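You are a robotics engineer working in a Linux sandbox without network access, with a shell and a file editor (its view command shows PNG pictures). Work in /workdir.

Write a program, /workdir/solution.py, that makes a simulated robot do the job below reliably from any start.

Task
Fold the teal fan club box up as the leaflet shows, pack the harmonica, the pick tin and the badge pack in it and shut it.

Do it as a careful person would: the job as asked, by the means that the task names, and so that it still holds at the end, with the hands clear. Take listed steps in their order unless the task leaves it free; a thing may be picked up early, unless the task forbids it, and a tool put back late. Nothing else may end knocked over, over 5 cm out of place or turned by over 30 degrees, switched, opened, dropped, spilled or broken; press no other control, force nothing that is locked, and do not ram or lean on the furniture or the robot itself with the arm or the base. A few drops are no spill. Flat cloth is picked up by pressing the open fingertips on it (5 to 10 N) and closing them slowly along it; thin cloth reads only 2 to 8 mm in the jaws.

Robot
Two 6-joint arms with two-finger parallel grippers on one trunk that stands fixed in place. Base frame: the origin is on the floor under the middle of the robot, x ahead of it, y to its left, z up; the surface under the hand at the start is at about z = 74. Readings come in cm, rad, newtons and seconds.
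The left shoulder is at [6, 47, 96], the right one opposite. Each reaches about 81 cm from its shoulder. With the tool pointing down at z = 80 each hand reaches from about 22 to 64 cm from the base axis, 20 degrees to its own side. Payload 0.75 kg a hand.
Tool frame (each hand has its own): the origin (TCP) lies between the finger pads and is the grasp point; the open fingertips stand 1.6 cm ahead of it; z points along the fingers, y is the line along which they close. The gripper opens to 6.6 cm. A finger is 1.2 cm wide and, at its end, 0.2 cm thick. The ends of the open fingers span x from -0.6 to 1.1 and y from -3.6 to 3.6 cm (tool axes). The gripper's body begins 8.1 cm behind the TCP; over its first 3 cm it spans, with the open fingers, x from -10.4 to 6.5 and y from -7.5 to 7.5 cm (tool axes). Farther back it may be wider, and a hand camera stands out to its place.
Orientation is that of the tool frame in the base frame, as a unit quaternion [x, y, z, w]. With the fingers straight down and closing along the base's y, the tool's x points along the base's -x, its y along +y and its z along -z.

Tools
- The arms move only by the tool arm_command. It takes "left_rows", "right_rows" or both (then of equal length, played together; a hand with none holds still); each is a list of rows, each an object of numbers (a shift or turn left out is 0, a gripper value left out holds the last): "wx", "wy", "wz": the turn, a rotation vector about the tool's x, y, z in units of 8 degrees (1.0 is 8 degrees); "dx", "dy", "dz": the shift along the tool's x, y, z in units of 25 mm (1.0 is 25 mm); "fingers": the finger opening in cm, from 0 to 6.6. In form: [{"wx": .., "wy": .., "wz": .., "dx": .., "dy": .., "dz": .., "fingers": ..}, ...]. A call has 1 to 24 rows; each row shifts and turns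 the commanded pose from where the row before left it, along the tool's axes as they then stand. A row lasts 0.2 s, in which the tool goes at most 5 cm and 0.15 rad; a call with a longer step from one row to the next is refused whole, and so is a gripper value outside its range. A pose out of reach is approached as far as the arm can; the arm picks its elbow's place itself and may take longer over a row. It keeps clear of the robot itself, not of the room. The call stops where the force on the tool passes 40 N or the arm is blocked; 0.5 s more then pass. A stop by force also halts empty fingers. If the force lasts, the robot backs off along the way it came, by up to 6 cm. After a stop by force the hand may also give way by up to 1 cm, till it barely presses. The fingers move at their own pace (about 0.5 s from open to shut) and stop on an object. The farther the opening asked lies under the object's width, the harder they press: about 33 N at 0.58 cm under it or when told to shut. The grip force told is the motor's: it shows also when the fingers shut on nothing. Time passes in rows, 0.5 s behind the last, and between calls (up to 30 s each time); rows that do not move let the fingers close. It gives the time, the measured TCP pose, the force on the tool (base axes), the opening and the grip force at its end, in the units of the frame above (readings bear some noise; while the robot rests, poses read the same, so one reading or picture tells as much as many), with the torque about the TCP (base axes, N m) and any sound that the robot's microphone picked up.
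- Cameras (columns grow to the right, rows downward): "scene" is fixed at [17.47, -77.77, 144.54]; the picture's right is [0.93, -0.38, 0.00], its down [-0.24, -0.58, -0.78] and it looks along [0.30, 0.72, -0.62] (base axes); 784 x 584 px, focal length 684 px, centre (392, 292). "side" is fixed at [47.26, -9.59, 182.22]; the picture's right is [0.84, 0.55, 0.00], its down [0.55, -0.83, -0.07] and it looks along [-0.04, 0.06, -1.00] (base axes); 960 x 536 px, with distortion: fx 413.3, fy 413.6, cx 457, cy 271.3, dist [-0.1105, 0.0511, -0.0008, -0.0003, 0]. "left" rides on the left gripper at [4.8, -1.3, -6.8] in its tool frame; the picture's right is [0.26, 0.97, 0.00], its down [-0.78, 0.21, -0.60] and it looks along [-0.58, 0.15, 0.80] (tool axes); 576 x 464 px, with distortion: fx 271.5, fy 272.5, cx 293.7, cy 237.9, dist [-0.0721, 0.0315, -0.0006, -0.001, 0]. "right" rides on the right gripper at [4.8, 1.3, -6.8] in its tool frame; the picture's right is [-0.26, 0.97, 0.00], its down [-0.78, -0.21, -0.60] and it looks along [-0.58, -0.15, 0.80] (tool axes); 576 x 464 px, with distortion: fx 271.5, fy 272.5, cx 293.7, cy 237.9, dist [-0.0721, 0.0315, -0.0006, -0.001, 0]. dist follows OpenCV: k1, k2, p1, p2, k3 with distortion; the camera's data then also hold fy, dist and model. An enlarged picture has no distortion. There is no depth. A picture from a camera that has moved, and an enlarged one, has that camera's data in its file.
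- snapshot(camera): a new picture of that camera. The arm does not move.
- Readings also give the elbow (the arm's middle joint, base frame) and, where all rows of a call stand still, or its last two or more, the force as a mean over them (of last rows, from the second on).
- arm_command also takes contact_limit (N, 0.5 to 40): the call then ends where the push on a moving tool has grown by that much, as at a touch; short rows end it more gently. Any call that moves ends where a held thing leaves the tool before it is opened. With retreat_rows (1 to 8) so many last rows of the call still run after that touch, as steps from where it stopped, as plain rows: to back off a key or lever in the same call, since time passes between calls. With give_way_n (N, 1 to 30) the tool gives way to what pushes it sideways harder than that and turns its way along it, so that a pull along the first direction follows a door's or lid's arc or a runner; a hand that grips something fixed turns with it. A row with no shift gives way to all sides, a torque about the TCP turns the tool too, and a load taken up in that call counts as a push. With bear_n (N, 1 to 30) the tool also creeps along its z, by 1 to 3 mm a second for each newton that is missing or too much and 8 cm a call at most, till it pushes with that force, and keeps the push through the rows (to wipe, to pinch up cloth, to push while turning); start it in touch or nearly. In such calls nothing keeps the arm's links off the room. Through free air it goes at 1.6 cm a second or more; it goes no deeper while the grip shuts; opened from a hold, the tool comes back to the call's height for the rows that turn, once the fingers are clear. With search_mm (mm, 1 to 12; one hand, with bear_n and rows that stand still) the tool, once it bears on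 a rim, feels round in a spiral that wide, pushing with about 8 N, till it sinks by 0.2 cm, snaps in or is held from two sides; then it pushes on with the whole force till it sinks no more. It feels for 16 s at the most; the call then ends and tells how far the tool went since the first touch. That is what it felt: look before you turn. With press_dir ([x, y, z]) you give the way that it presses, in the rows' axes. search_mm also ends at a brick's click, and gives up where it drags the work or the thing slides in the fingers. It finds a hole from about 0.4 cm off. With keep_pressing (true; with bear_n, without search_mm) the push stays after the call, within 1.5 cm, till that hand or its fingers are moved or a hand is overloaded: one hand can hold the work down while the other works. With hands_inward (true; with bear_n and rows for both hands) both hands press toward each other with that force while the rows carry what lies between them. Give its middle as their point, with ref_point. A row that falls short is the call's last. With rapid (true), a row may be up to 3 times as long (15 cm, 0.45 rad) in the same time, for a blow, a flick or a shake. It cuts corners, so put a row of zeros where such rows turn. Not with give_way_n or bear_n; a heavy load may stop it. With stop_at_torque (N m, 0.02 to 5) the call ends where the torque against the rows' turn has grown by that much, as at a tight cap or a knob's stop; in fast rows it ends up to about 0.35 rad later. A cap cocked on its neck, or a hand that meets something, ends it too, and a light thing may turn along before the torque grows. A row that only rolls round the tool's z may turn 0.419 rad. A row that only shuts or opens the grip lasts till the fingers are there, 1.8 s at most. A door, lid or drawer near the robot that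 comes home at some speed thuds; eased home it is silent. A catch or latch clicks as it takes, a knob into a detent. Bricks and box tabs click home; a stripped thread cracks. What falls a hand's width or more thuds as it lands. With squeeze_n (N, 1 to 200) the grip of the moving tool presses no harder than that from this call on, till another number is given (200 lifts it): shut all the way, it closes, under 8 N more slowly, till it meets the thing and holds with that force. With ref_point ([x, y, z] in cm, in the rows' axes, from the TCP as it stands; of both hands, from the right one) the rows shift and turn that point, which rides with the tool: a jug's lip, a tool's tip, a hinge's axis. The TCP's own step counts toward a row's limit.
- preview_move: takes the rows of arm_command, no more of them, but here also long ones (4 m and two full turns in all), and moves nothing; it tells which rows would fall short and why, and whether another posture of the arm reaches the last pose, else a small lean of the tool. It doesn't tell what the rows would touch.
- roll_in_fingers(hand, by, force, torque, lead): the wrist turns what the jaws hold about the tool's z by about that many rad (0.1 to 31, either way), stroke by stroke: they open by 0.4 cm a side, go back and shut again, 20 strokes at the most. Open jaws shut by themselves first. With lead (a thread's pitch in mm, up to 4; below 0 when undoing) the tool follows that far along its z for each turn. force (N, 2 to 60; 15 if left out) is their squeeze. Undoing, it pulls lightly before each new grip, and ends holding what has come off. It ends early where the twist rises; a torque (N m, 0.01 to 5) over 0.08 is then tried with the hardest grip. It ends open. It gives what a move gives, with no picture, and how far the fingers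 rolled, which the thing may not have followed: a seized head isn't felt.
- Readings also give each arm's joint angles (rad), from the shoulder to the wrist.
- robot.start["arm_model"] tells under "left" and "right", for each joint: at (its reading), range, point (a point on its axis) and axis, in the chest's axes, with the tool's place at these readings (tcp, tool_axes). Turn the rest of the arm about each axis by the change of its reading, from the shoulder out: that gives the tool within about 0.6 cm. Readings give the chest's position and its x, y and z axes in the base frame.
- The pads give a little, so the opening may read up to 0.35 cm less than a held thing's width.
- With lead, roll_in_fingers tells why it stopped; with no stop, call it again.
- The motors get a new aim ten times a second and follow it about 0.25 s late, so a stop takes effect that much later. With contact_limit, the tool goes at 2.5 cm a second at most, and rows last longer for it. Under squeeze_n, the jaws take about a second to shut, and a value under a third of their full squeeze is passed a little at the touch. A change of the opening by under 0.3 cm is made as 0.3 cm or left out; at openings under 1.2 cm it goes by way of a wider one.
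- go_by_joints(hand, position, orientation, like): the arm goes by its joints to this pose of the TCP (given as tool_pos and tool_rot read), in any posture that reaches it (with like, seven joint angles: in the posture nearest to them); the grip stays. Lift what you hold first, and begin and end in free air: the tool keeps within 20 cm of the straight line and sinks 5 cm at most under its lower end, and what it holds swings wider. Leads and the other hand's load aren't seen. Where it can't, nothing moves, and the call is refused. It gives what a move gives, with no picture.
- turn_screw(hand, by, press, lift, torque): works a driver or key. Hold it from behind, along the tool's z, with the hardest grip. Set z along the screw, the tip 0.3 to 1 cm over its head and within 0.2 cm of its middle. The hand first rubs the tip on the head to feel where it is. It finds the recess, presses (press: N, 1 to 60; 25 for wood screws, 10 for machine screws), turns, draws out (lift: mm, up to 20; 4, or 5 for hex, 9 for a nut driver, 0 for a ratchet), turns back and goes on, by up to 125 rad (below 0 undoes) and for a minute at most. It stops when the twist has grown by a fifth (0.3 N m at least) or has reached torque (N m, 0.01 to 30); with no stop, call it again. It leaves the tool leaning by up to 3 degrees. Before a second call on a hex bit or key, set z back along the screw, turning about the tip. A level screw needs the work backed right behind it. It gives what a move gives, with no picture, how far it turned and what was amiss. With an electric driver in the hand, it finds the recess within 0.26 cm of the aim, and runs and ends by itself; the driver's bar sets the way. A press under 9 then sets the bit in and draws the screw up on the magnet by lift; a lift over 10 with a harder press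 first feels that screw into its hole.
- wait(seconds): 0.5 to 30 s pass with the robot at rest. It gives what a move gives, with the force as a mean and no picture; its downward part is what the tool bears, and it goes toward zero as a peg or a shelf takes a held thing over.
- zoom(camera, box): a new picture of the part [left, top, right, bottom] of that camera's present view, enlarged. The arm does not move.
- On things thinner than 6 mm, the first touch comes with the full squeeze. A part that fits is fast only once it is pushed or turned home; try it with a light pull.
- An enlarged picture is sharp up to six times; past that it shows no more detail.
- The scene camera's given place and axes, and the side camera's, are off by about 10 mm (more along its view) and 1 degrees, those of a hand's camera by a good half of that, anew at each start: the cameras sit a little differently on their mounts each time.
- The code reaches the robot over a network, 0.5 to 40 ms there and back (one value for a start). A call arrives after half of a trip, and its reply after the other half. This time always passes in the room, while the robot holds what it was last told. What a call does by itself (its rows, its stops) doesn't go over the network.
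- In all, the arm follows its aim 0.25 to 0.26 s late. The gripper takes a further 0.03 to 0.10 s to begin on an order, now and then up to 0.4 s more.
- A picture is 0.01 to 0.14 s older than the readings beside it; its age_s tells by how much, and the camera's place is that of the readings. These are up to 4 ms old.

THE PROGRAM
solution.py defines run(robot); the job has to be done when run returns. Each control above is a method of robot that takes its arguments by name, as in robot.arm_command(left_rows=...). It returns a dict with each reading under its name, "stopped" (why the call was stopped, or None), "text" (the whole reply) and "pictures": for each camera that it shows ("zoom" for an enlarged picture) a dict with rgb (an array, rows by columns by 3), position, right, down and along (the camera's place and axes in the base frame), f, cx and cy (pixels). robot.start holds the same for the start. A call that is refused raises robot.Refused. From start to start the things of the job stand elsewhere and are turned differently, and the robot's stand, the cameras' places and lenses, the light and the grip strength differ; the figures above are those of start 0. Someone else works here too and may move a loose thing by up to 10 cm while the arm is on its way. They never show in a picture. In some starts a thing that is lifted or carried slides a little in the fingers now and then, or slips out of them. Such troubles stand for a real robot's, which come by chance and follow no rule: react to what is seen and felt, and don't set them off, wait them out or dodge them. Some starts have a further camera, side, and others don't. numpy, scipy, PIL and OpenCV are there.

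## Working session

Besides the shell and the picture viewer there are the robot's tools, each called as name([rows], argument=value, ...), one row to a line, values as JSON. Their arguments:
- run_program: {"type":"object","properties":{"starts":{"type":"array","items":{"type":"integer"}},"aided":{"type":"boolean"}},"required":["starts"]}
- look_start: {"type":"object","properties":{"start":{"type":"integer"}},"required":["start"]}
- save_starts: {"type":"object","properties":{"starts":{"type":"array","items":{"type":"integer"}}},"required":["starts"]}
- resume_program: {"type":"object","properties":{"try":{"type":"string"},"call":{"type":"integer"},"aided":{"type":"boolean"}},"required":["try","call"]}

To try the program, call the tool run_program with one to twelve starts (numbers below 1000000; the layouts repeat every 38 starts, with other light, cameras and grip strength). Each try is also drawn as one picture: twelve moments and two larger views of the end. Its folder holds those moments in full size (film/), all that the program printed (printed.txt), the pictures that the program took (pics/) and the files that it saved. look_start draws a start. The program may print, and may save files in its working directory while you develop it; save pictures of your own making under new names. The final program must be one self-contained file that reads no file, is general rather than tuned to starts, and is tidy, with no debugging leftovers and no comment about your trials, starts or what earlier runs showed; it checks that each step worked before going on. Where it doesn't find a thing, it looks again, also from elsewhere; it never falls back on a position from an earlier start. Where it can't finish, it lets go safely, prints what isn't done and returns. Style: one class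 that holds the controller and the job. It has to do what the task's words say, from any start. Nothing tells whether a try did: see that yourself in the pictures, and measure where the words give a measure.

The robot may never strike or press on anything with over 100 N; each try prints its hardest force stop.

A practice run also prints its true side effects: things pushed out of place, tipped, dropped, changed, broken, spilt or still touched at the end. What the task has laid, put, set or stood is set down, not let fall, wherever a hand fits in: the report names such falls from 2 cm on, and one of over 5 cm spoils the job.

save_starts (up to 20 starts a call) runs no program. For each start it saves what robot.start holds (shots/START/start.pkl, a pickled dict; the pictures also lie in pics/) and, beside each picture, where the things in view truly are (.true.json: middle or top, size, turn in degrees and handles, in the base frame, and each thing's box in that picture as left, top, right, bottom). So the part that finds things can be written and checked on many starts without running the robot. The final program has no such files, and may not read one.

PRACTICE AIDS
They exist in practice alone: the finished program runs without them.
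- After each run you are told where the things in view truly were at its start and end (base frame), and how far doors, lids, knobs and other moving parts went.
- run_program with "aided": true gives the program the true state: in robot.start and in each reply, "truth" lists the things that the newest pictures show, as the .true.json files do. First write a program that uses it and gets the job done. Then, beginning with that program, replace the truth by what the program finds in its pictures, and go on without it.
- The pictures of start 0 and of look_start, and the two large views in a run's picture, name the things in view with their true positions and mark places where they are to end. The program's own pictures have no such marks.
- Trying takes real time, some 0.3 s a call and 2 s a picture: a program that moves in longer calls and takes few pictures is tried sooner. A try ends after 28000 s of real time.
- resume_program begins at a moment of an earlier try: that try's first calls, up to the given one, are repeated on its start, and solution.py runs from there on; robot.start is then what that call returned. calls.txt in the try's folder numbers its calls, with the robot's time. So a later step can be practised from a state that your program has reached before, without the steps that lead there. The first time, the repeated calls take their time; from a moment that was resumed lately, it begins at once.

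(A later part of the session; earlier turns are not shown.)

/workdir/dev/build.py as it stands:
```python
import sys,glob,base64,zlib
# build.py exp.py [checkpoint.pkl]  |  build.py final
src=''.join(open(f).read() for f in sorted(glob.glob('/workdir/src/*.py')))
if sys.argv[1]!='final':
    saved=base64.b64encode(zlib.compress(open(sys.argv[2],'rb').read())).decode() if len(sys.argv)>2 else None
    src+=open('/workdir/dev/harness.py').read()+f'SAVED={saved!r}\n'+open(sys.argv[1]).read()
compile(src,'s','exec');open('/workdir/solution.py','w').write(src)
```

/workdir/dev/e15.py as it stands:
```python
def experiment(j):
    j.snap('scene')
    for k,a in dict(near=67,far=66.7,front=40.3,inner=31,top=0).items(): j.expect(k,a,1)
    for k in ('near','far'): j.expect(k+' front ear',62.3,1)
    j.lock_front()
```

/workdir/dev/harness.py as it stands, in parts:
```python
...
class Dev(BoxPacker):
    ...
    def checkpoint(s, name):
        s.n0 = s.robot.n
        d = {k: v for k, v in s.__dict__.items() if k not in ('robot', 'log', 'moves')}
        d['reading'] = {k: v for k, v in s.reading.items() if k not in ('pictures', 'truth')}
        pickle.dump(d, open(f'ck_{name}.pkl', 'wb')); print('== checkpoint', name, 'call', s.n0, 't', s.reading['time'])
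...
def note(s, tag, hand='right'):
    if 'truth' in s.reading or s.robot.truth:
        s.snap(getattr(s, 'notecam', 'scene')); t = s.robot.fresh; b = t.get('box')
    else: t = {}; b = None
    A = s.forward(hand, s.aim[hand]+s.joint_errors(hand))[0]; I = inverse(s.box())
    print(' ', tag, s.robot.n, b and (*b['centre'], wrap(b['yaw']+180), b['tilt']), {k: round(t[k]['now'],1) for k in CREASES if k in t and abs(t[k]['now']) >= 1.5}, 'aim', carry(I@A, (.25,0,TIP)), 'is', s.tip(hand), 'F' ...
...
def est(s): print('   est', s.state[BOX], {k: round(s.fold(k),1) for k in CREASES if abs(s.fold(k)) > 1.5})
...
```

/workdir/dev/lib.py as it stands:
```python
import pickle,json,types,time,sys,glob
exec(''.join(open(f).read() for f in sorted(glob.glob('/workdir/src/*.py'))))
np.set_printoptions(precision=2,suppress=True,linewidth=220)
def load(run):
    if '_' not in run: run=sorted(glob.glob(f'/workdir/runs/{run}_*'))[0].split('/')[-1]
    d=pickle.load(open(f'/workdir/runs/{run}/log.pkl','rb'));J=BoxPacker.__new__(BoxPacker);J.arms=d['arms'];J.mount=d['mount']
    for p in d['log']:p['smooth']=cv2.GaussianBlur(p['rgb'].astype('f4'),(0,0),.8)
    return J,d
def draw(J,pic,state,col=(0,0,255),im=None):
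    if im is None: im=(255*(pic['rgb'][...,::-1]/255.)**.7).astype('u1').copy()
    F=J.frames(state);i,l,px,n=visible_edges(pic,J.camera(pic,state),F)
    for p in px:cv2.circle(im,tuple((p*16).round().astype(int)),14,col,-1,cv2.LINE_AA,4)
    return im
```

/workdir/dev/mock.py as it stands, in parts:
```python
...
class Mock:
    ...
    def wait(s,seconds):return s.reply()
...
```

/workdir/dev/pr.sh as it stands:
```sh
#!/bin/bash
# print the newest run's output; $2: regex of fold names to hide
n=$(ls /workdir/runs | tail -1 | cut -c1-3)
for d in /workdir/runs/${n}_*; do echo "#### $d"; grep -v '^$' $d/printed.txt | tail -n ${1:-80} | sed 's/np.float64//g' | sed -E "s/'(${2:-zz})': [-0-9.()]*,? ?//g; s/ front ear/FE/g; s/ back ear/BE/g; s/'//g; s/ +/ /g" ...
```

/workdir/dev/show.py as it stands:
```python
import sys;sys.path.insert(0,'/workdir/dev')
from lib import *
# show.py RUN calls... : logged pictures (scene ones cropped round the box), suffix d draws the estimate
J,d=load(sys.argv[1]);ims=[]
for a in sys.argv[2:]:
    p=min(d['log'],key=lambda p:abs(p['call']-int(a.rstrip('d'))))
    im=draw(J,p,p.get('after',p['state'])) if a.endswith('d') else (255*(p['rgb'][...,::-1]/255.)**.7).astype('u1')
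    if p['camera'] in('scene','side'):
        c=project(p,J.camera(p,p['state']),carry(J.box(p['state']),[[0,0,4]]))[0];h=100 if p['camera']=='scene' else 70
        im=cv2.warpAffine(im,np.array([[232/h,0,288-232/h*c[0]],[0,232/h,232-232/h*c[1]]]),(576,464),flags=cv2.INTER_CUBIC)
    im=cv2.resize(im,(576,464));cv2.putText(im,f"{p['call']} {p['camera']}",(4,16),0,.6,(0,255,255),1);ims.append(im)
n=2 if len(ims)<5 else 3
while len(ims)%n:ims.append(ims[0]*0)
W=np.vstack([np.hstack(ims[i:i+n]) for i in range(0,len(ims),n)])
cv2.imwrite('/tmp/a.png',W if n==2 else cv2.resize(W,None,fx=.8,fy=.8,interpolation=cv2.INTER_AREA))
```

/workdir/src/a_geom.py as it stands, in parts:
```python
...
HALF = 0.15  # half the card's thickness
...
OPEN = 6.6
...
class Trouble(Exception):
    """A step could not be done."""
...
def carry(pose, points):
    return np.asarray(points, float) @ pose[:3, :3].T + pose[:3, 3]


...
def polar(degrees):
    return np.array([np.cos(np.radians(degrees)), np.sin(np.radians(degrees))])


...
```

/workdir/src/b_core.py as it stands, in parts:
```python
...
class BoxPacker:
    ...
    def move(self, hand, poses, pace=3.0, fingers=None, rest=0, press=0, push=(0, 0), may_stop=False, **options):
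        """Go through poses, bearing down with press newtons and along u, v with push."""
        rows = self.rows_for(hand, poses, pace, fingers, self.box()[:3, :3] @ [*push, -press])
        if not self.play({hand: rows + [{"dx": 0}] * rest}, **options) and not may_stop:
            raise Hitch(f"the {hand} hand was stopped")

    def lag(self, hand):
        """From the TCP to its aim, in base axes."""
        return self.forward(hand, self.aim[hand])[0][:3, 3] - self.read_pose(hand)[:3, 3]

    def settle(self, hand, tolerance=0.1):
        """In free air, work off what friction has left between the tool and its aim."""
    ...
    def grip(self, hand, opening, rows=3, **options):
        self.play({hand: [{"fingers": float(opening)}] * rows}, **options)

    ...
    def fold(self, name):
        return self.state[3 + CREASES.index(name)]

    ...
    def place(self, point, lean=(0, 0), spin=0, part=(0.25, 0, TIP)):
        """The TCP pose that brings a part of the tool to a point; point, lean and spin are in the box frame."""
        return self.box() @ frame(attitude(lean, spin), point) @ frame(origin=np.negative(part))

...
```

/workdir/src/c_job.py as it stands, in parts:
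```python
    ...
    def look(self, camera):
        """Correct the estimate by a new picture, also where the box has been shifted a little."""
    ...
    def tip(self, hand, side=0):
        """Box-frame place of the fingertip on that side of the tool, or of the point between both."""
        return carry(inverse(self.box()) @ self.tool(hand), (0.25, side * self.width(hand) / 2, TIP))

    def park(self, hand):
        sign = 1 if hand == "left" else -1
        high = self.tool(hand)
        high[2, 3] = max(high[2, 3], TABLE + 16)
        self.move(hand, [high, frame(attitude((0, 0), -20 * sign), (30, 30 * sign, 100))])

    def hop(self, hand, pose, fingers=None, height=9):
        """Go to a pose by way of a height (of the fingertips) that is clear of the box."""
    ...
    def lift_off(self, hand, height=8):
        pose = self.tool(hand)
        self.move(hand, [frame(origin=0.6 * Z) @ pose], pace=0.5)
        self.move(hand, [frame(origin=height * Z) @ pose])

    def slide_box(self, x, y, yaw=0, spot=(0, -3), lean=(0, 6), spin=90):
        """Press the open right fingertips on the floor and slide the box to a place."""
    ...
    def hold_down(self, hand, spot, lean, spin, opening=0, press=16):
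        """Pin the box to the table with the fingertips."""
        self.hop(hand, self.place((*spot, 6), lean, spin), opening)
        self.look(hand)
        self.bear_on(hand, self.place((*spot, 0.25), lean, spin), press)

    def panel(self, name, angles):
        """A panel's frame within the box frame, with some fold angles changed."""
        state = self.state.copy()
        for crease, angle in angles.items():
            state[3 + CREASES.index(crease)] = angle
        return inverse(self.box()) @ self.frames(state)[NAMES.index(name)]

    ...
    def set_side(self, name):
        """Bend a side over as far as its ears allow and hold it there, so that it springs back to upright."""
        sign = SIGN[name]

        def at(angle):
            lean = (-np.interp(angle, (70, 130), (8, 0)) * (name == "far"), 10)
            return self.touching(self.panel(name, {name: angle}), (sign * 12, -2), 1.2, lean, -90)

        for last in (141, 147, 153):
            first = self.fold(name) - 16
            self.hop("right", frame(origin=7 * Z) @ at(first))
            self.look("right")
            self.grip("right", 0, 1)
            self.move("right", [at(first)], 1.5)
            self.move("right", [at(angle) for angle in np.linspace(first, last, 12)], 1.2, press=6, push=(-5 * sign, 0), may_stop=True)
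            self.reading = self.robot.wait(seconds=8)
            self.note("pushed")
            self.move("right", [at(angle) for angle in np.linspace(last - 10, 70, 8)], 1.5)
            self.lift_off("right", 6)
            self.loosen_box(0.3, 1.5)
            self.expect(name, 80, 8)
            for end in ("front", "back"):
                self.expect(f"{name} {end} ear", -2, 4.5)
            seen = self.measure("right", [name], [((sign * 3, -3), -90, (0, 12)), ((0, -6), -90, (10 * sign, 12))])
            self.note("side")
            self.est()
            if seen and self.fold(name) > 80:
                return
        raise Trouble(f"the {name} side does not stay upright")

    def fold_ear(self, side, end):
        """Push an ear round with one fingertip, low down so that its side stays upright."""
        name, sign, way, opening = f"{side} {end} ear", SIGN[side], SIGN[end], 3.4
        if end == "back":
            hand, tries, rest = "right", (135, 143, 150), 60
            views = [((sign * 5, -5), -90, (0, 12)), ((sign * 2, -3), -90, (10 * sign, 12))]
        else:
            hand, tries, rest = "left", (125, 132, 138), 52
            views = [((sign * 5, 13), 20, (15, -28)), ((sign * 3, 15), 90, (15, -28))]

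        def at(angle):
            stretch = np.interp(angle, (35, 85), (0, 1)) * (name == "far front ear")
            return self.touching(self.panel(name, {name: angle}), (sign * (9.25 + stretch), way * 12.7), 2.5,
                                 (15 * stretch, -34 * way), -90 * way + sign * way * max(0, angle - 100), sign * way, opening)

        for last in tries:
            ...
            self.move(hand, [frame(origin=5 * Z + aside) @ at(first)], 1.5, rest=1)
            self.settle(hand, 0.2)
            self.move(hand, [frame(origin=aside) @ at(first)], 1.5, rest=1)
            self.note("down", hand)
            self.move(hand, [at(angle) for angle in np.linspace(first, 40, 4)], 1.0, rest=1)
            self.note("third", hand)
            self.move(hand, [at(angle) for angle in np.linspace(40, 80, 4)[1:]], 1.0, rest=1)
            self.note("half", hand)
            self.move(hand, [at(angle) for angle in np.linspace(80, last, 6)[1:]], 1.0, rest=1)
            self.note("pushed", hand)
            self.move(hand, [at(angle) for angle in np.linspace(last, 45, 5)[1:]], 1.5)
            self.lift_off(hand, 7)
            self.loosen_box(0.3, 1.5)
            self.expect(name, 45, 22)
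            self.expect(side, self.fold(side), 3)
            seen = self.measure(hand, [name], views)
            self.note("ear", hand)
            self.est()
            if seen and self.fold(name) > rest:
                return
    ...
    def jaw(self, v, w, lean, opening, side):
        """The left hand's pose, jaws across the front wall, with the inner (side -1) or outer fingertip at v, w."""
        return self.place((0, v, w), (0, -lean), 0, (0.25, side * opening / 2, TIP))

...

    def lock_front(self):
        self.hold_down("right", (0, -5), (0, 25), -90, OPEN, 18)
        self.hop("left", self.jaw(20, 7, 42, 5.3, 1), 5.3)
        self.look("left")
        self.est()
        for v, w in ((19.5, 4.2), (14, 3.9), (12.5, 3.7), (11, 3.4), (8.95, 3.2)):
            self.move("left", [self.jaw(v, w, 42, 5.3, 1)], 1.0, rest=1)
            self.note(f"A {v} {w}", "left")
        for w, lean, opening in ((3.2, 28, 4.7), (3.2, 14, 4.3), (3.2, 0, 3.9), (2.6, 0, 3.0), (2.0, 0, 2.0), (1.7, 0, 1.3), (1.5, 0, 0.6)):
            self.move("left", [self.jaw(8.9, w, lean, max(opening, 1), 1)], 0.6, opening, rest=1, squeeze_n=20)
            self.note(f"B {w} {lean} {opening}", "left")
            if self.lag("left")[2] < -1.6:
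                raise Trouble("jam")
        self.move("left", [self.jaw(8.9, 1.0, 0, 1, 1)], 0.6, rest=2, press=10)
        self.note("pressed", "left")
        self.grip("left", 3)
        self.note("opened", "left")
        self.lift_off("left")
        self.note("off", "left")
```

resume_program(try="044_start2", call=396, aided=true)

```text
start 2: the program ran to its end; ended at 579 s after 21 calls; force stops 0; side effects: w box is still touched; w box inner is still touched; w box right back ear is still touched; w box left back ear is still touched; picture: runs/045_start2/film.png
truly, at the start (base frame, cm): teal fan club box middle [39.8, -9.8, 74.1], turned 174.0 degrees; harmonica middle [49.1, 19.6, 75.8], turned 95.0 degrees; teal fan club box inside top [39.8, -9.9, 74.3], turned 174.0 degrees; pick tin middle [41.1, 18.8, 75.8], turned 95.0 degrees; badge pack middle [31.6, 18.0, 75.9], turned 95.0 degrees; teal fan club box right side middle [29.2, -8.7, 74.1], turned to -0.0 degrees (shut 90.0, open 0.0); teal fan club box right front ear middle [30.3, 2.5, 74.1], turned to -0.0 degrees (shut 90.0, open 0.0); teal fan club box right back ear middle [28.1, -19.8, 74.1], turned to 0.0 degrees (shut 90.0, open 0.0); picking board middle [39.6, 18.7, 74.4], turned 95.0 degrees; teal fan club box front wall middle [40.9, 1.3, 74.1], turned to -0.0 degrees (shut 90.0, open 0.0); teal fan club box back wall middle [38.7, -20.9, 74.1], turned to -0.0 degrees (shut 90.0, open 0.0); teal fan club box wall top middle [41.2, 4.2, 74.1], turned to -0.0 degrees (shut 90.0, open 0.0); teal fan club box inner wall middle [41.5, 7.0, 74.1], turned to 0.0 degrees (shut 90.0, open 0.0); teal fan club box left side middle [50.4, -10.8, 74.1], turned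 to -0.0 degrees (shut 90.0, open 0.0); teal fan club box right lid wing middle [28.0, -30.9, 74.1], turned to 0.0 degrees (shut 90.0, open 0.0); teal fan club box left front ear middle [51.5, 0.4, 74.1], turned to -0.0 degrees (shut 90.0, open 0.0)
truly, at the end (base frame, cm): teal fan club box middle [34.4, -10.2, 74.1], turned -179.0 degrees; harmonica middle [49.1, 19.6, 75.8], turned 95.0 degrees; teal fan club box inside top [34.4, -10.4, 74.3], turned -179.0 degrees; pick tin middle [41.1, 18.8, 75.8], turned 95.0 degrees; badge pack middle [31.6, 18.0, 75.9], turned 95.0 degrees; teal fan club box wall top middle [34.3, -2.4, 79.4], turned to 16.7 degrees (shut 90.0, open 0.0); teal fan club box inner wall middle [34.3, -5.0, 80.2], turned to 54.0 degrees (shut 90.0, open 0.0); teal fan club box front wall middle [34.3, -1.9, 76.6], turned to 98.1 degrees (shut 90.0, open 0.0); teal fan club box back wall middle [34.6, -21.4, 74.1], turned to 0.2 degrees (shut 90.0, open 0.0); teal fan club box left front ear middle [40.7, -3.2, 77.3], turned to 118.8 degrees (shut 90.0, open 0.0); teal fan club box right back ear middle [27.9, -20.2, 77.2], turned to 56.5 degrees (shut 90.0, open 0.0); teal fan club box left back ear middle [41.3, -19.9, 77.2], turned to 57.2 degrees (shut 90.0, open 0.0); teal fan club box right front ear middle [27.8, -3.4, 77.3], turned to 118.7 degrees (shut 90.0, open 0.0); teal fan club box right side middle [25.5, -10.4, 76.5], turned to 72.5 degrees (shut 90.0, open 0.0); teal fan club box left side middle [43.3, -10.1, 76.5], turned to 72.4 degrees (shut 90.0, open 0.0); teal fan club box lid middle [34.8, -32.1, 74.2], turned to -0.2 degrees (shut 90.0, open 0.0)
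truly, parts that move: teal fan club box right side turns from 90 (shut) to 0 (open) degrees: -0 at the start, -0 to 80.1 on the way, 72.5 at the end; teal fan club box right front ear turns from 90 (shut) to 0 (open) degrees: -0 at the start, -0 to 118.7 on the way, 118.7 at the end; teal fan club box right back ear turns from 90 (shut) to 0 (open) degrees: 0 at the start, 0 to 70.5 on the way, 56.5 at the end; teal fan club box front wall turns from 90 (shut) to 0 (open) degrees: -0 at the start, -0 to 98.1 on the way, 98.1 at the end; teal fan club box back wall turns from 90 (shut) to 0 (open) degrees: -0 at the start, -0 to 0.3 on the way, 0.2 at the end; teal fan club box wall top turns from 90 (shut) to 0 (open) degrees: -0 at the start, -1.5 to 16.7 on the way, 16.7 at the end; teal fan club box inner wall turns from 90 (shut) to 0 (open) degrees: 0 at the start, 0 to 54 on the way, 54 at the end; teal fan club box left side turns from 90 (shut) to 0 (open) degrees: -0 at the start, -0 to 73.4 on the way, 72.4 at the end
```

```bash
cd /workdir; dev/pr.sh 90 'near back ear|far back ear'
```

```text
#### /workdir/runs/045_start2
 est [ 35.14 -10.09 1.18] {front: (40.9), inner: (30.5), near: (66.4), nearFE: (62.3), far: (67.1), farFE: (61.8), }
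 A 19.5 4.2 405 (34.4, -10.2, 74.1, 1.0, 0) {front: 40.3, inner: 31.0, near: 67.0, nearFE: 62.5, far: 66.7, farFE: 62.2, } aim [-0. 17.53 5.97] is [ 0.4 17.46 6.22] F [-1. 2. 2.] w 5.25 0.1
 A 14 3.9 407 (34.4, -10.2, 74.1, 1.0, 0) {front: 68.0, top: 3.0, inner: 38.4, near: 66.5, nearFE: 79.4, far: 66.2, farFE: 79.3, } aim [ 0. 12.03 5.67] is [ 0.42 12.19 5.73] F [-4. 6. 2.] w 5.25 0.1
 A 12.5 3.7 409 (34.4, -10.2, 74.1, 1.0, 0) {front: 79.4, top: 3.5, inner: 41.0, near: 66.5, nearFE: 84.8, far: 66.2, farFE: 84.7, } aim [ 0. 10.53 5.47] is [ 0.49 10.61 5.65] F [-4. 6. 3.] w 5.25 0.3
 A 11 3.4 411 (34.4, -10.2, 74.1, 1.0, 0) {front: 89.2, top: 4.0, inner: 42.6, near: 66.9, nearFE: 94.3, far: 66.6, farFE: 94.5, } aim [0. 9.03 5.17] is [0.51 9.26 5.49] F [-3. 7. 4.] w 5.25 0.1
 A 8.95 3.2 413 (34.4, -10.2, 74.1, 1.0, 0) {front: 97.2, top: 8.2, inner: 50.4, near: 69.4, nearFE: 110.9, far: 69.3, farFE: 110.9, } aim [0. 6.98 4.97] is [0.71 7.31 5.14] F [-4. 9. 5.] w 5.25 0.0
 B 3.2 28 4.7 415 (34.4, -10.2, 74.1, 1.0, 0) {front: 98.0, top: 13.3, inner: 53.4, near: 71.4, nearFE: 115.9, far: 71.3, farFE: 116.0, } aim [-0. 6.82 4.3 ] is [0.82 7. 5.34] F [-9. 17. 14.] w 4.59 0.0
 B 3.2 14 4.3 417 (34.4, -10.2, 74.1, 1.0, 0) {front: 98.1, top: 16.7, inner: 54.0, near: 72.5, nearFE: 118.7, far: 72.4, farFE: 118.8, } aim [-0. 6.81 3.72] is [0.87 6.85 5.75] F [-11. 22. 20.] w 4.11 0.1
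Traceback (most recent call last):
 File "solution.py", line 1133, in run
 try: experiment(j)
 ~~~~~~~~~~^^^
 File "solution.py", line 1150, in experiment
 j.lock_front()
 ~~~~~~~~~~~~^^
 File "solution.py", line 1061, in lock_front
 raise Trouble("jam")
<run_path>.Trouble: jam
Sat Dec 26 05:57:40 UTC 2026
```

```bash
cd /workdir; python3 dev/show.py 045 405 411 413 417
```

```text
(no output)
```

View /tmp/a.png

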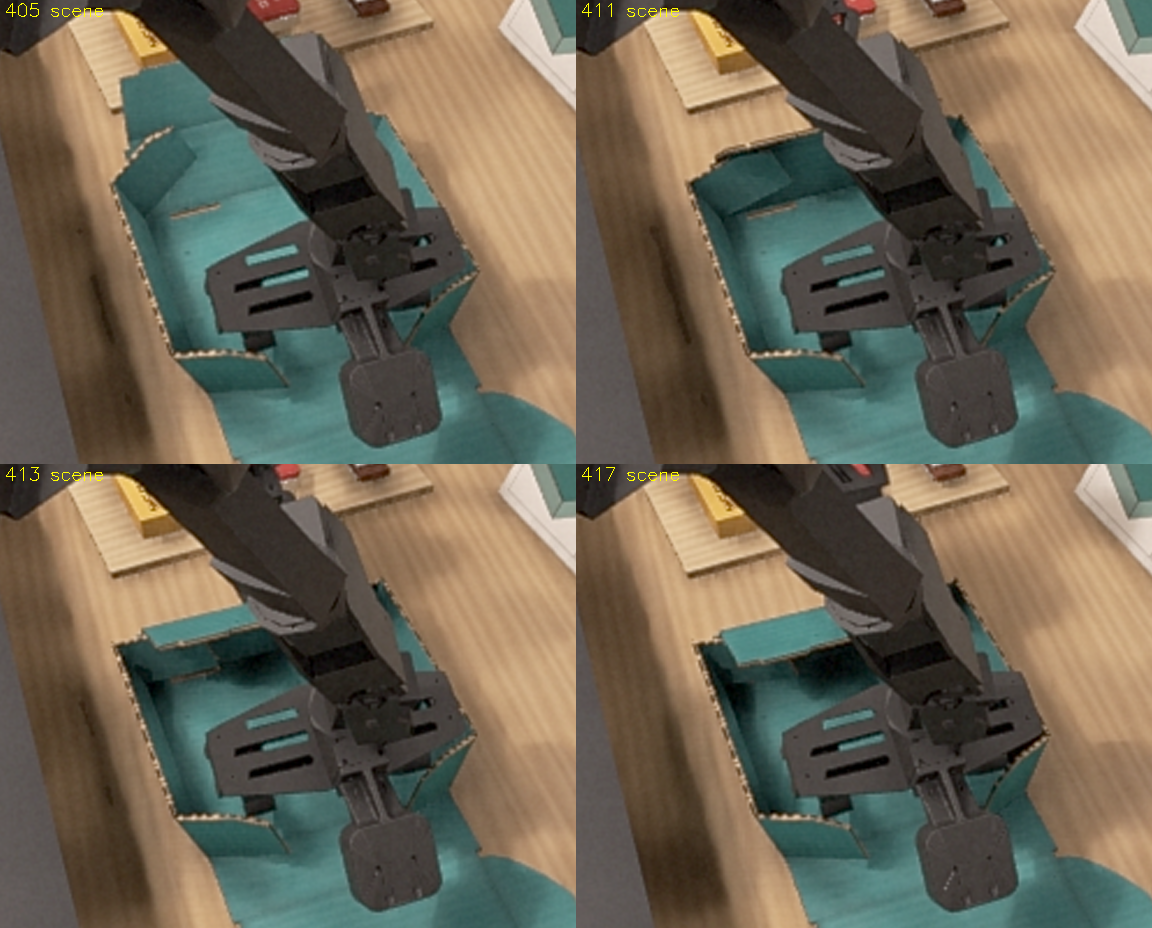

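```bash
cd /workdir; python3 - <<'E'
s=open('src/c_job.py').read()
s=s.replace('''self.hold_down("right", (0, -5), (0, 25), -90, OPEN, 18)''','''self.hold_down("right", (0, -4), (0, 20), -90, 0, 18)''')
open('src/c_job.py','w').write(s)
E
python3 dev/build.py dev/e15.py runs/044_start2/ck_front.pkl; python3 dev/mock.py 2
```

```text
MOCK call 408 after  hands/stand/table/card/items [99.    9.36  5.84  2.48  1.19]
MOCK call 409 after A 19.5 4.2 hands/stand/table/card/items [99.    9.36  5.84  2.48  1.01]
MOCK call 411 after A 12.5 3.7 hands/stand/table/card/items [99.    9.36  5.84  1.1   3.11]
MOCK call 412 after A 11 3.4 hands/stand/table/card/items [99.    9.36  5.84  0.2   3.33]
MOCK call 413 after A 8.95 3.2 hands/stand/table/card/items [5.47 9.36 5.84 0.69 4.52]
MOCK call 415 after B 3.2 14 4.3 hands/stand/table/card/items [ 1.18  9.36  5.84  2.48 22.1 ]
MOCK call 416 after B 3.2 0 3.9 hands/stand/table/card/items [ 1.72  9.36  5.84  2.48 22.1 ]
MOCK call 417 after B 2.6 0 3.0 hands/stand/table/card/items [ 2.06  9.36  5.84  2.48 22.1 ]
MOCK call 420 after B 1.5 0 0.6 hands/stand/table/card/items [ 1.95  9.36  5.84  1.5  22.1 ]
MOCK call 422 after opened hands/stand/table/card/items [ 2.26  9.36  5.84  1.34 22.1 ]
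ok 423 31
```

resume_program(try="044_start2", call=396, aided=true)

```text
start 2: the program ran to its end; ended at 581 s after 23 calls; force stops 0; side effects: w box is still touched; w box inner is still touched; picture: runs/046_start2/film.png
truly, at the start (base frame, cm): teal fan club box middle [39.8, -9.8, 74.1], turned 174.0 degrees; harmonica middle [49.1, 19.6, 75.8], turned 95.0 degrees; teal fan club box inside top [39.8, -9.9, 74.3], turned 174.0 degrees; pick tin middle [41.1, 18.8, 75.8], turned 95.0 degrees; badge pack middle [31.6, 18.0, 75.9], turned 95.0 degrees; teal fan club box right side middle [29.2, -8.7, 74.1], turned to -0.0 degrees (shut 90.0, open 0.0); teal fan club box right front ear middle [30.3, 2.5, 74.1], turned to -0.0 degrees (shut 90.0, open 0.0); teal fan club box right back ear middle [28.1, -19.8, 74.1], turned to 0.0 degrees (shut 90.0, open 0.0); picking board middle [39.6, 18.7, 74.4], turned 95.0 degrees; teal fan club box front wall middle [40.9, 1.3, 74.1], turned to -0.0 degrees (shut 90.0, open 0.0); teal fan club box back wall middle [38.7, -20.9, 74.1], turned to -0.0 degrees (shut 90.0, open 0.0); teal fan club box wall top middle [41.2, 4.2, 74.1], turned to -0.0 degrees (shut 90.0, open 0.0); teal fan club box inner wall middle [41.5, 7.0, 74.1], turned to 0.0 degrees (shut 90.0, open 0.0); teal fan club box left side middle [50.4, -10.8, 74.1], turned to -0.0 degrees (shut 90.0, open 0.0); teal fan club box right lid wing middle [28.0, -30.9, 74.1], turned to 0.0 degrees (shut 90.0, open 0.0); teal fan club box left front ear middle [51.5, 0.4, 74.1], turned to -0.0 degrees (shut 90.0, open 0.0)
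truly, at the end (base frame, cm): teal fan club box middle [34.4, -10.2, 74.1], turned -179.0 degrees; harmonica middle [49.1, 19.6, 75.8], turned 95.0 degrees; teal fan club box inside top [34.4, -10.4, 74.3], turned -179.0 degrees; pick tin middle [41.1, 18.8, 75.8], turned 95.0 degrees; badge pack middle [31.6, 18.0, 75.9], turned 95.0 degrees; teal fan club box wall top middle [34.3, -2.4, 79.4], turned to 16.7 degrees (shut 90.0, open 0.0); teal fan club box inner wall middle [34.3, -5.0, 80.2], turned to 54.4 degrees (shut 90.0, open 0.0); teal fan club box front wall middle [34.3, -1.9, 76.6], turned to 98.1 degrees (shut 90.0, open 0.0); teal fan club box back wall middle [34.6, -21.4, 74.1], turned to 0.2 degrees (shut 90.0, open 0.0); teal fan club box left front ear middle [40.7, -3.2, 77.3], turned to 118.7 degrees (shut 90.0, open 0.0); teal fan club box right back ear middle [28.2, -19.6, 77.3], turned to 70.0 degrees (shut 90.0, open 0.0); teal fan club box left back ear middle [41.0, -19.5, 77.3], turned to 67.8 degrees (shut 90.0, open 0.0); teal fan club box right front ear middle [27.9, -3.4, 77.3], turned to 118.7 degrees (shut 90.0, open 0.0); teal fan club box right side middle [25.5, -10.4, 76.5], turned to 72.6 degrees (shut 90.0, open 0.0); teal fan club box left side middle [43.3, -10.0, 76.5], turned to 72.6 degrees (shut 90.0, open 0.0); teal fan club box lid middle [34.8, -32.0, 74.2], turned to -0.2 degrees (shut 90.0, open 0.0)
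truly, parts that move: teal fan club box right side turns from 90 (shut) to 0 (open) degrees: -0 at the start, -0 to 72.6 on the way, 72.6 at the end; teal fan club box right front ear turns from 90 (shut) to 0 (open) degrees: -0 at the start, -0 to 118.7 on the way, 118.7 at the end; teal fan club box right back ear turns from 90 (shut) to 0 (open) degrees: 0 at the start, 0 to 70 on the way, 70 at the end; teal fan club box front wall turns from 90 (shut) to 0 (open) degrees: -0 at the start, -0 to 98.1 on the way, 98.1 at the end; teal fan club box back wall turns from 90 (shut) to 0 (open) degrees: -0 at the start, -0 to 0.2 on the way, 0.2 at the end; teal fan club box wall top turns from 90 (shut) to 0 (open) degrees: -0 at the start, -0.1 to 16.7 on the way, 16.7 at the end; teal fan club box inner wall turns from 90 (shut) to 0 (open) degrees: 0 at the start, 0 to 54.4 on the way, 54.4 at the end; teal fan club box left side turns from 90 (shut) to 0 (open) degrees: -0 at the start, -0 to 72.6 on the way, 72.6 at the end
```

```bash
cd /workdir; dev/pr.sh 90 'far back ear|far front ear|far' | head -14
```

```text
#### /workdir/runs/046_start2
 est [ 35.14 -10.08 1.06] {front: (40.7), inner: (30.7), near: (66.7), nearFE: (62.3), nearBE: (70.8), }
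 A 19.5 4.2 407 (34.4, -10.2, 74.1, 1.0, 0) {front: 40.3, inner: 31.0, near: 67.0, nearFE: 62.5, nearBE: 70.0, } aim [-0. 17.53 5.97] is [ 0.37 17.46 6.13] F [-2. 4. 2.] w 5.25 0.1
 A 14 3.9 409 (34.4, -10.2, 74.1, 1.0, 0) {front: 67.9, top: 2.7, inner: 37.6, near: 66.5, nearFE: 79.3, nearBE: 70.0, } aim [ 0. 12.03 5.67] is [ 0.48 12.26 5.68] F [-4. 5. 3.] w 5.25 0.1
 A 12.5 3.7 411 (34.4, -10.2, 74.1, 1.0, 0) {front: 79.6, top: 3.4, inner: 40.3, near: 66.5, nearFE: 84.9, nearBE: 70.0, } aim [ 0. 10.53 5.47] is [ 0.53 10.67 5.59] F [-4. 6. 3.] w 5.25 0.1
 A 11 3.4 413 (34.4, -10.2, 74.1, 1.0, 0) {front: 89.9, top: 3.9, inner: 42.2, near: 67.0, nearFE: 95.3, nearBE: 70.0, } aim [0. 9.03 5.17] is [0.56 9.26 5.41] F [-5. 6. 5.] w 5.25 0.2
 A 8.95 3.2 415 (34.4, -10.2, 74.1, 1.0, 0) {front: 97.0, top: 7.8, inner: 50.1, near: 69.5, nearFE: 110.1, nearBE: 70.0, } aim [0. 6.98 4.97] is [0.79 7.35 5.19] F [-4. 9. 5.] w 5.25 0.2
 B 3.2 28 4.7 417 (34.4, -10.2, 74.1, 1.0, 0) {front: 98.0, top: 13.9, inner: 52.9, near: 71.5, nearFE: 115.9, nearBE: 70.0, } aim [-0. 6.82 4.3 ] is [0.89 7.02 5.33] F [-9. 18. 14.] w 4.66 0.0
 B 3.2 14 4.3 419 (34.4, -10.2, 74.1, 1.0, 0) {front: 98.1, top: 16.7, inner: 54.4, near: 72.6, nearFE: 118.6, nearBE: 70.0, } aim [-0. 6.81 3.72] is [0.97 6.84 5.72] F [-11. 22. 21.] w 4.11 0.1
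Traceback (most recent call last):
 File "solution.py", line 1133, in run
 try: experiment(j)
 ~~~~~~~~~~^^^
 File "solution.py", line 1150, in experiment
```

```bash
cd /workdir; python3 - <<'E'
s=open('src/c_job.py').read()
i=s.index("    def lock_front(self):")
s=s[:i]+'''    def lock_front(self):
        """Roll the inner wall over the ears with one fingertip, while the other stays behind the front wall."""
        def spot(front, top, inner, along=3.4):
            return carry(self.panel("inner", {"front": front, "top": top, "inner": inner}), (0, 14.32 + along, -HALF))[1:]

        self.hold_down("right", (0, -5), (0, 25), -90, 0, 18)
        front, top, inner = (self.fold(name) for name in ("front", "top", "inner"))
        first = spot(front, top, inner)
        self.hop("left", self.jaw(*first + (3, 3), 42, 5.3, -1), 5.3)
        self.look("left")
        self.est()
        self.move("left", [self.jaw(*first + (1.5, 0), 42, 5.3, -1)], 1.0, rest=1)
        self.settle("left", 0.15)
        for angles, lean, opening in (((60, 3, 38), 42, 5.3), ((78, 4, 42), 42, 5.3), ((85, 8, 48), 42, 5.3), ((86, 17, 54), 38, 4.9), ((86, 28, 59), 32, 4.6),
                                      ((87, 40, 64), 24, 4.2), ((87, 52, 69), 16, 3.8), ((88, 65, 75), 8, 3.1), ((89, 77, 82), 0, 2.2), ((90, 86, 87), 0, 1.3),
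                                      ((90, 90, 90), 0, 0.6)):
            v, w = spot(*angles)
            if sum(angles) > 200:
                v, w = 8.9 - max(opening, 1) * polar(lean)[0], w - 0.2
            self.move("left", [self.jaw(v + 0.1, w, lean, max(opening, 1), -1)], 0.6, opening, rest=1, squeeze_n=20, press=4 * (sum(angles) > 150))
            self.note(f"B {angles} {self.tip('left', -1)[1:]}", "left")
            if self.lag("left")[2] < -1.6:
                raise Trouble("jam")
        self.move("left", [self.jaw(8.9, 1.0, 0, 1, 1)], 0.6, rest=2, press=10)
        self.note("pressed", "left")
        self.grip("left", 3)
        self.note("opened", "left")
        self.lift_off("left")
        self.note("off", "left")
'''
open('src/c_job.py','w').write(s)
E
python3 dev/build.py dev/e15.py runs/044_start2/ck_front.pkl; python3 dev/mock.py 2
```

```text
MOCK call 408 after  hands/stand/table/card/items [99.    9.38  4.66  2.52  0.27]
MOCK call 409 after  hands/stand/table/card/items [99.    9.38  4.66  2.52  0.82]
MOCK call 410 after  hands/stand/table/card/items [99.    9.38  4.66  2.52  0.38]
MOCK call 411 after  hands/stand/table/card/items [99.    9.38  4.66  2.52  0.52]
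MOCK call 414 after B (85, 8, 48) [6.58 7.8 ] hands/stand/table/card/items [99.    9.38  4.66  1.19  4.69]
ok 425 33
```

resume_program(try="044_start2", call=396, aided=true)

```text
start 2: the program ran to its end; ended at 583 s after 25 calls; force stops 0; side effects: w box is still touched; w box inner is still touched; picture: runs/047_start2/film.png
truly, at the start (base frame, cm): teal fan club box middle [39.8, -9.8, 74.1], turned 174.0 degrees; harmonica middle [49.1, 19.6, 75.8], turned 95.0 degrees; teal fan club box inside top [39.8, -9.9, 74.3], turned 174.0 degrees; pick tin middle [41.1, 18.8, 75.8], turned 95.0 degrees; badge pack middle [31.6, 18.0, 75.9], turned 95.0 degrees; teal fan club box right side middle [29.2, -8.7, 74.1], turned to -0.0 degrees (shut 90.0, open 0.0); teal fan club box right front ear middle [30.3, 2.5, 74.1], turned to -0.0 degrees (shut 90.0, open 0.0); teal fan club box right back ear middle [28.1, -19.8, 74.1], turned to 0.0 degrees (shut 90.0, open 0.0); picking board middle [39.6, 18.7, 74.4], turned 95.0 degrees; teal fan club box front wall middle [40.9, 1.3, 74.1], turned to -0.0 degrees (shut 90.0, open 0.0); teal fan club box back wall middle [38.7, -20.9, 74.1], turned to -0.0 degrees (shut 90.0, open 0.0); teal fan club box wall top middle [41.2, 4.2, 74.1], turned to -0.0 degrees (shut 90.0, open 0.0); teal fan club box inner wall middle [41.5, 7.0, 74.1], turned to 0.0 degrees (shut 90.0, open 0.0); teal fan club box left side middle [50.4, -10.8, 74.1], turned to -0.0 degrees (shut 90.0, open 0.0); teal fan club box right lid wing middle [28.0, -30.9, 74.1], turned to 0.0 degrees (shut 90.0, open 0.0); teal fan club box left front ear middle [51.5, 0.4, 74.1], turned to -0.0 degrees (shut 90.0,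 open 0.0)
truly, at the end (base frame, cm): teal fan club box middle [34.4, -10.2, 74.1], turned -179.0 degrees; harmonica middle [49.1, 19.6, 75.8], turned 95.0 degrees; teal fan club box inside top [34.4, -10.3, 74.3], turned -179.0 degrees; pick tin middle [41.1, 18.8, 75.8], turned 95.0 degrees; badge pack middle [31.6, 18.0, 75.9], turned 95.0 degrees; teal fan club box wall top middle [34.3, -2.2, 79.4], turned to 17.8 degrees (shut 90.0, open 0.0); teal fan club box inner wall middle [34.3, -4.8, 80.1], turned to 57.7 degrees (shut 90.0, open 0.0); teal fan club box front wall middle [34.3, -1.8, 76.7], turned to 96.6 degrees (shut 90.0, open 0.0); teal fan club box back wall middle [34.7, -21.3, 74.1], turned to 0.2 degrees (shut 90.0, open 0.0); teal fan club box right back ear middle [28.4, -19.6, 77.2], turned to 70.0 degrees (shut 90.0, open 0.0); teal fan club box left front ear middle [40.6, -3.0, 77.3], turned to 115.6 degrees (shut 90.0, open 0.0); teal fan club box left back ear middle [40.9, -19.4, 77.2], turned to 67.8 degrees (shut 90.0, open 0.0); teal fan club box right front ear middle [28.1, -3.2, 77.3], turned to 114.9 degrees (shut 90.0, open 0.0); teal fan club box right side middle [25.6, -10.4, 76.6], turned to 74.9 degrees (shut 90.0, open 0.0); teal fan club box left side middle [43.2, -10.0, 76.6], turned to 74.7 degrees (shut 90.0, open 0.0); teal fan club box lid middle [34.9, -32.0, 74.2], turned to -0.2 degrees (shut 90.0, open 0.0)
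truly, parts that move: teal fan club box right side turns from 90 (shut) to 0 (open) degrees: -0 at the start, -0 to 74.9 on the way, 74.9 at the end; teal fan club box right front ear turns from 90 (shut) to 0 (open) degrees: -0 at the start, -0 to 114.9 on the way, 114.9 at the end; teal fan club box right back ear turns from 90 (shut) to 0 (open) degrees: 0 at the start, 0 to 70 on the way, 70 at the end; teal fan club box front wall turns from 90 (shut) to 0 (open) degrees: -0 at the start, -0 to 96.6 on the way, 96.6 at the end; teal fan club box back wall turns from 90 (shut) to 0 (open) degrees: -0 at the start, -0 to 0.2 on the way, 0.2 at the end; teal fan club box wall top turns from 90 (shut) to 0 (open) degrees: -0 at the start, -0.1 to 17.8 on the way, 17.8 at the end; teal fan club box inner wall turns from 90 (shut) to 0 (open) degrees: 0 at the start, 0 to 59.8 on the way, 57.7 at the end; teal fan club box left side turns from 90 (shut) to 0 (open) degrees: -0 at the start, -0 to 74.7 on the way, 74.7 at the end
```

```bash
cd /workdir; dev/pr.sh 90 'near back ear|far back ear|far front ear|far' | head -20
```

```text
#### /workdir/runs/047_start2
 est [ 35.15 -10.1 1.06] {front: (40.8), inner: (30.5), near: (66.8), nearFE: (62.3), }
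 B (60, 3, 38) [11.35 8.08] 409 (34.4, -10.2, 74.1, 1.0, 0) {front: 60.6, top: 1.7, inner: 34.9, near: 66.9, nearFE: 75.7, } aim [ 0. 13.03 6.51] is [ 0.12 13.31 6.33] F [-4. 5. 2.] w 5.25 0.0
 B (78, 4, 42) [8.43 8.19] 411 (34.4, -10.2, 74.1, 1.0, 0) {front: 79.5, top: 2.8, inner: 38.0, near: 66.9, nearFE: 84.9, } aim [ 0. 10.08 6.67] is [ 0.09 10.39 6.44] F [-3. 5. 2.] w 5.25 0.0
 B (85, 8, 48) [6.84 7.79] 413 (34.4, -10.2, 74.1, 1.0, 0) {front: 88.3, top: 4.0, inner: 43.6, near: 67.3, nearFE: 93.0, } aim [0. 8.58 6.12] is [0.11 8.8 6.04] F [-3. 7. 3.] w 5.25 0.0
 B (86, 17, 54) [6.04 6.99] 415 (34.4, -10.2, 74.1, 1.0, 0) {front: 90.5, top: 7.2, inner: 57.6, near: 70.6, nearFE: 99.5, } aim [-0. 7.82 5.59] is [0.15 7.99 5.49] F [-3. 5. 7.] w 4.92 1.7
 B (86, 28, 59) [5.33 6.54] 417 (34.4, -10.2, 74.1, 1.0, 0) {front: 95.7, top: 9.0, inner: 59.8, near: 72.9, nearFE: 108.8, } aim [-0. 7.43 4.94] is [0.18 7.31 5.28] F [-5. 7. 10.] w 4.7 1.9
 B (87, 40, 64) [5.11 6.26] 419 (34.4, -10.2, 74.1, 1.0, 0) {front: 96.4, top: 14.9, inner: 57.7, near: 74.0, nearFE: 112.5, } aim [-0. 7.18 4.16] is [0.22 6.99 5.39] F [-9. 17. 21.] w 4.14 0.1
 B (87, 52, 69) [4.98 6.11] 421 (34.4, -10.2, 74.1, 1.0, 0) {front: 96.6, top: 17.8, inner: 57.7, near: 74.9, nearFE: 114.9, } aim [-0. 7.17 3.24] is [0.28 6.71 5.57] F [-13. 24. 28.] w 3.63 0.0
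Traceback (most recent call last):
 File "solution.py", line 1143, in run
 try: experiment(j)
 ~~~~~~~~~~^^^
 File "solution.py", line 1160, in experiment
 j.lock_front()
 ~~~~~~~~~~~~^^
 File "solution.py", line 1071, in lock_front
 raise Trouble("jam")
<run_path>.Trouble: jam
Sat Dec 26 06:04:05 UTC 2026
```

```bash
cd /workdir; python3 - <<'E'
s=open('src/c_job.py').read()
s=s.replace("for last in (141, 147, 153):","for last in (156, 160, 164):")
s=s.replace("np.linspace(first, last, 12)], 1.2, press=6, push=(-5 * sign, 0), may_stop=True)","np.linspace(first, last, 12)], 1.2, press=9, push=(-5 * sign, 0), may_stop=True)")
s=s.replace("if seen and self.fold(name) > 80:","if seen and self.fold(name) > 78:")
s=s.replace('''            self.move(hand, [at(angle) for angle in np.linspace(80, last, 6)[1:]], 1.0, rest=1)
''','''            self.move(hand, [at(angle) for angle in np.linspace(80, last, 6)[1:]], 1.0, rest=1)
            self.note("pushed", hand)
            self.reading = self.robot.wait(seconds=8)
''')
s=s.replace('(135, 143, 150), 60','(146, 150, 154), 60')
open('src/c_job.py','w').write(s)
E
cat > dev/e16.py <<'E'
def experiment(j):
    j.slide_box(39,-20,spin=-90);j.note('slid');j.hop('right',j.place((0,-10,14),(0,10),-90))
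    j.hold_down('left',(0,11.2),(12,-30),0,press=18);j.note('hold','left')
    j.checkpoint('held')
    for side in('near','far'): j.set_side(side)
    j.checkpoint('set')
    for side in('near','far'): j.fold_ear(side,'back')
E
python3 dev/build.py dev/e16.py runs/043_start2/ck_inner.pkl; python3 dev/mock.py 2
```

```text
== checkpoint held call 239 t 25.299999999999997
== checkpoint set call 261 t 51.1
Traceback (most recent call last):
  File "<string>", line 1145, in run
  File "<string>", line 1164, in experiment
  File "<string>", line 998, in fold_ear
  File "<string>", line 520, in move
  File "<string>", line 510, in rows_for
  File "<string>", line 486, in trace
Hitch: the right hand cannot reach [ 35.9 -25.5  76.2] 268 63
```

resume_program(try="043_start2", call=219, aided=true)

```text
start 2: the program ran to its end; ended at 379 s after 47 calls; force stops 1, the hardest at 40 N; side effects: w box front is still touched; picture: runs/048_start2/film.png
truly, at the start (base frame, cm): teal fan club box middle [39.8, -9.8, 74.1], turned 174.0 degrees; harmonica middle [49.1, 19.6, 75.8], turned 95.0 degrees; teal fan club box inside top [39.8, -9.9, 74.3], turned 174.0 degrees; pick tin middle [41.1, 18.8, 75.8], turned 95.0 degrees; badge pack middle [31.6, 18.0, 75.9], turned 95.0 degrees; teal fan club box right side middle [29.2, -8.7, 74.1], turned to -0.0 degrees (shut 90.0, open 0.0); teal fan club box right front ear middle [30.3, 2.5, 74.1], turned to -0.0 degrees (shut 90.0, open 0.0); teal fan club box right back ear middle [28.1, -19.8, 74.1], turned to 0.0 degrees (shut 90.0, open 0.0); picking board middle [39.6, 18.7, 74.4], turned 95.0 degrees; teal fan club box front wall middle [40.9, 1.3, 74.1], turned to -0.0 degrees (shut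 90.0, open 0.0); teal fan club box back wall middle [38.7, -20.9, 74.1], turned to -0.0 degrees (shut 90.0, open 0.0); teal fan club box wall top middle [41.2, 4.2, 74.1], turned to -0.0 degrees (shut 90.0, open 0.0); teal fan club box inner wall middle [41.5, 7.0, 74.1], turned to 0.0 degrees (shut 90.0, open 0.0); teal fan club box left side middle [50.4, -10.8, 74.1], turned to -0.0 degrees (shut 90.0, open 0.0); teal fan club box right lid wing middle [28.0, -30.9, 74.1], turned to 0.0 degrees (shut 90.0, open 0.0); teal fan club box left front ear middle [51.5, 0.4, 74.1], turned to -0.0 degrees (shut 90.0, open 0.0)
truly, at the end (base frame, cm): teal fan club box middle [32.3, -19.1, 74.2], turned 166.0 degrees; harmonica middle [49.1, 19.6, 75.8], turned 95.0 degrees; teal fan club box inside top [32.3, -19.3, 74.3], turned 166.0 degrees; pick tin middle [41.1, 18.8, 75.8], turned 95.0 degrees; badge pack middle [31.6, 18.0, 75.9], turned 95.0 degrees; teal fan club box front wall middle [35.0, -8.3, 74.1], turned to -0.0 degrees (shut 90.0, open 0.0); teal fan club box wall top middle [35.7, -5.5, 74.2], turned to 0.6 degrees (shut 90.0, open 0.0); teal fan club box inner wall middle [36.3, -3.2, 75.4], turned to 30.4 degrees (shut 90.0, open 0.0); teal fan club box left front ear middle [44.0, -10.5, 76.4], turned to -0.0 degrees (shut 90.0, open 0.0); teal fan club box left side middle [41.2, -21.4, 76.4], turned to 65.4 degrees (shut 90.0, open 0.0); teal fan club box right front ear middle [26.8, -6.1, 76.6], turned to -0.7 degrees (shut 90.0, open 0.0); teal fan club box left back ear middle [38.5, -32.2, 76.4], turned to 0.2 degrees (shut 90.0, open 0.0); teal fan club box right side middle [24.0, -17.1, 76.6], turned to 81.3 degrees (shut 90.0, open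 0.0); teal fan club box back wall middle [29.6, -30.0, 74.1], turned to -0.0 degrees (shut 90.0, open 0.0); teal fan club box right back ear middle [21.3, -27.8, 76.6], turned to -0.7 degrees (shut 90.0, open 0.0); teal fan club box left lid wing middle [36.3, -43.0, 74.2], turned to 0.3 degrees (shut 90.0, open 0.0)
truly, parts that move: teal fan club box right side turns from 90 (shut) to 0 (open) degrees: -0 at the start, -0 to 140.1 on the way, 81.3 at the end; teal fan club box right front ear turns from 90 (shut) to 0 (open) degrees: -0 at the start, -7.8 to 0.3 on the way, -0.7 at the end; teal fan club box right back ear turns from 90 (shut) to 0 (open) degrees: 0 at the start, -8 to 0.3 on the way, -0.7 at the end; teal fan club box front wall turns from 90 (shut) to 0 (open) degrees: -0 at the start, -1.3 to 0.2 on the way, -0 at the end; teal fan club box back wall turns from 90 (shut) to 0 (open) degrees: -0 at the start, -0.1 to 0.2 on the way, -0 at the end; teal fan club box wall top turns from 90 (shut) to 0 (open) degrees: -0 at the start, -3.3 to 9.4 on the way, 0.6 at the end; teal fan club box inner wall turns from 90 (shut) to 0 (open) degrees: 0 at the start, 0 to 70.9 on the way, 30.4 at the end; teal fan club box left side turns from 90 (shut) to 0 (open) degrees: -0 at the start, -0 to 84.6 on the way, 65.4 at the end
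```

```bash
cd /workdir; dev/pr.sh 90 inner | grep -v -E '^ (down|third|half|closed|rolled)'
```

```text
#### /workdir/runs/048_start2
 slid 232 (38.6, -20.1, 74.1, -1.0, 0) {near: 63.8, far: 64.2} aim [ 0.05 -3.03 7. ] is [ 0.2 -3.13 6.99] F [ 0. 0. -4.] w 6.59 0.2
 hold 241 (38.7, -20.3, 74.2, -1.0, 0) {near: 63.8, far: 64.2} aim [-0. 11.2 0.25] is [-0.17 11.31 0.36] F [-10. 17. 30.] w 0.0 21.7
== checkpoint held call 241 t 326.1
 STOPPED call 246 stopped in row 12 (right hand): the force on the tool passed its limit at 40 N (the readings are from after the stop); the commanded pose is now the measured one
 pushed 248 (39.1, -20.4, 74.1, 0.0, 0) {near: 139.4, nearFE: -7.8, nearBE: -8.0, far: 64.1} aim [-5.43 -2.69 2.1 ] is [-5.4 -2.63 2.17] F [-0. -2. 4.] w 0.0 0.0
 side 254 (39.4, -20.2, 74.2, 1.0, 0) {near: 81.9, far: 64.1} aim [-3.82 -2.76 11. ] is [-3.99 -2.72 10.69] F [-5. -3. 1.] w 6.59 0.0
 est [ 40. -20.03 1.04] {near: (82.6), nearFE: (-2.0), far: (64.8)}
 pushed 261 (32.4, -19.1, 74.1, -14.0, 0) {near: 81.3, far: 84.3} aim [ 4.76 -2. 1.85] is [ 3.37 -2.06 0.3 ] F [ 2. -0. 4.] w 0.0 0.0
Traceback (most recent call last):
 File "solution.py", line 1145, in run
 try: experiment(j)
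 ~~~~~~~~~~^^^
 File "solution.py", line 1162, in experiment
 for side in(near,far): j.set_side(side)
 ~~~~~~~~~~^^^^^^
 File "solution.py", line 963, in set_side
 seen = self.measure("right", [name], [((sign * 3, -3), -90, (0, 12)), ((0, -6), -90, (10 * sign, 12))])
 File "solution.py", line 935, in measure
 self.look(hand)
 ~~~~~~~~~^^^^^^
 File "solution.py", line 765, in look
 raise Hitch("the box is not as expected")
<run_path>.Hitch: the box is not as expected
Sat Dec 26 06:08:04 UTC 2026
```

```bash
cd /workdir; python3 - <<'E'
s=open('src/c_job.py').read()
s=s.replace("for last in (156, 160, 164):","for last in (143, 147, 151):")
s=s.replace("press=9, push=(-5 * sign, 0), may_stop=True)","press=6, push=(-5 * sign, 0), may_stop=True)")
s=s.replace('(146, 150, 154), 60','(141, 146, 150), 60').replace('(125, 132, 138), 52','(143, 147, 151), 52')
s=s.replace("sign * way * max(0, angle - 100)","sign * way * np.clip(angle - 100, 0, 33)")
s=s.replace("(sign * (9.25 + stretch), way * 12.7)","(sign * (9.0 + stretch), way * 12.7)")
open('src/c_job.py','w').write(s)
E
cat > dev/e17.py <<'E'
def experiment(j):
    for side in('near','far'): j.fold_ear(side,'back')
    j.lift_off('left',9);j.park('left')
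    j.slide_box(35.5,-20,spin=-90);j.note('slid')
    j.checkpoint('back')
    j.hold_down('right',(0,-4),(0,20),-90,0);j.note('hold')
    for side in('near','far'): j.fold_ear(side,'front')
    j.lift_off('right',4);j.park('left')
    j.checkpoint('ears')
E
python3 dev/build.py dev/e17.py runs/043_start2/ck_set.pkl; python3 dev/mock.py 2
```

```text
MOCK call 263 after  hands/stand/table/card/items [99.    7.16  2.78  0.52 22.1 ]
MOCK call 297 after ear hands/stand/table/card/items [99.   11.72  2.48  0.29 22.1 ]
== checkpoint back call 308 t 71.8
MOCK call 336 after half hands/stand/table/card/items [ 4.31  9.08  4.16  0.69 22.1 ]
== checkpoint ears call 345 t 128.00000000000003
ok 345 128
```

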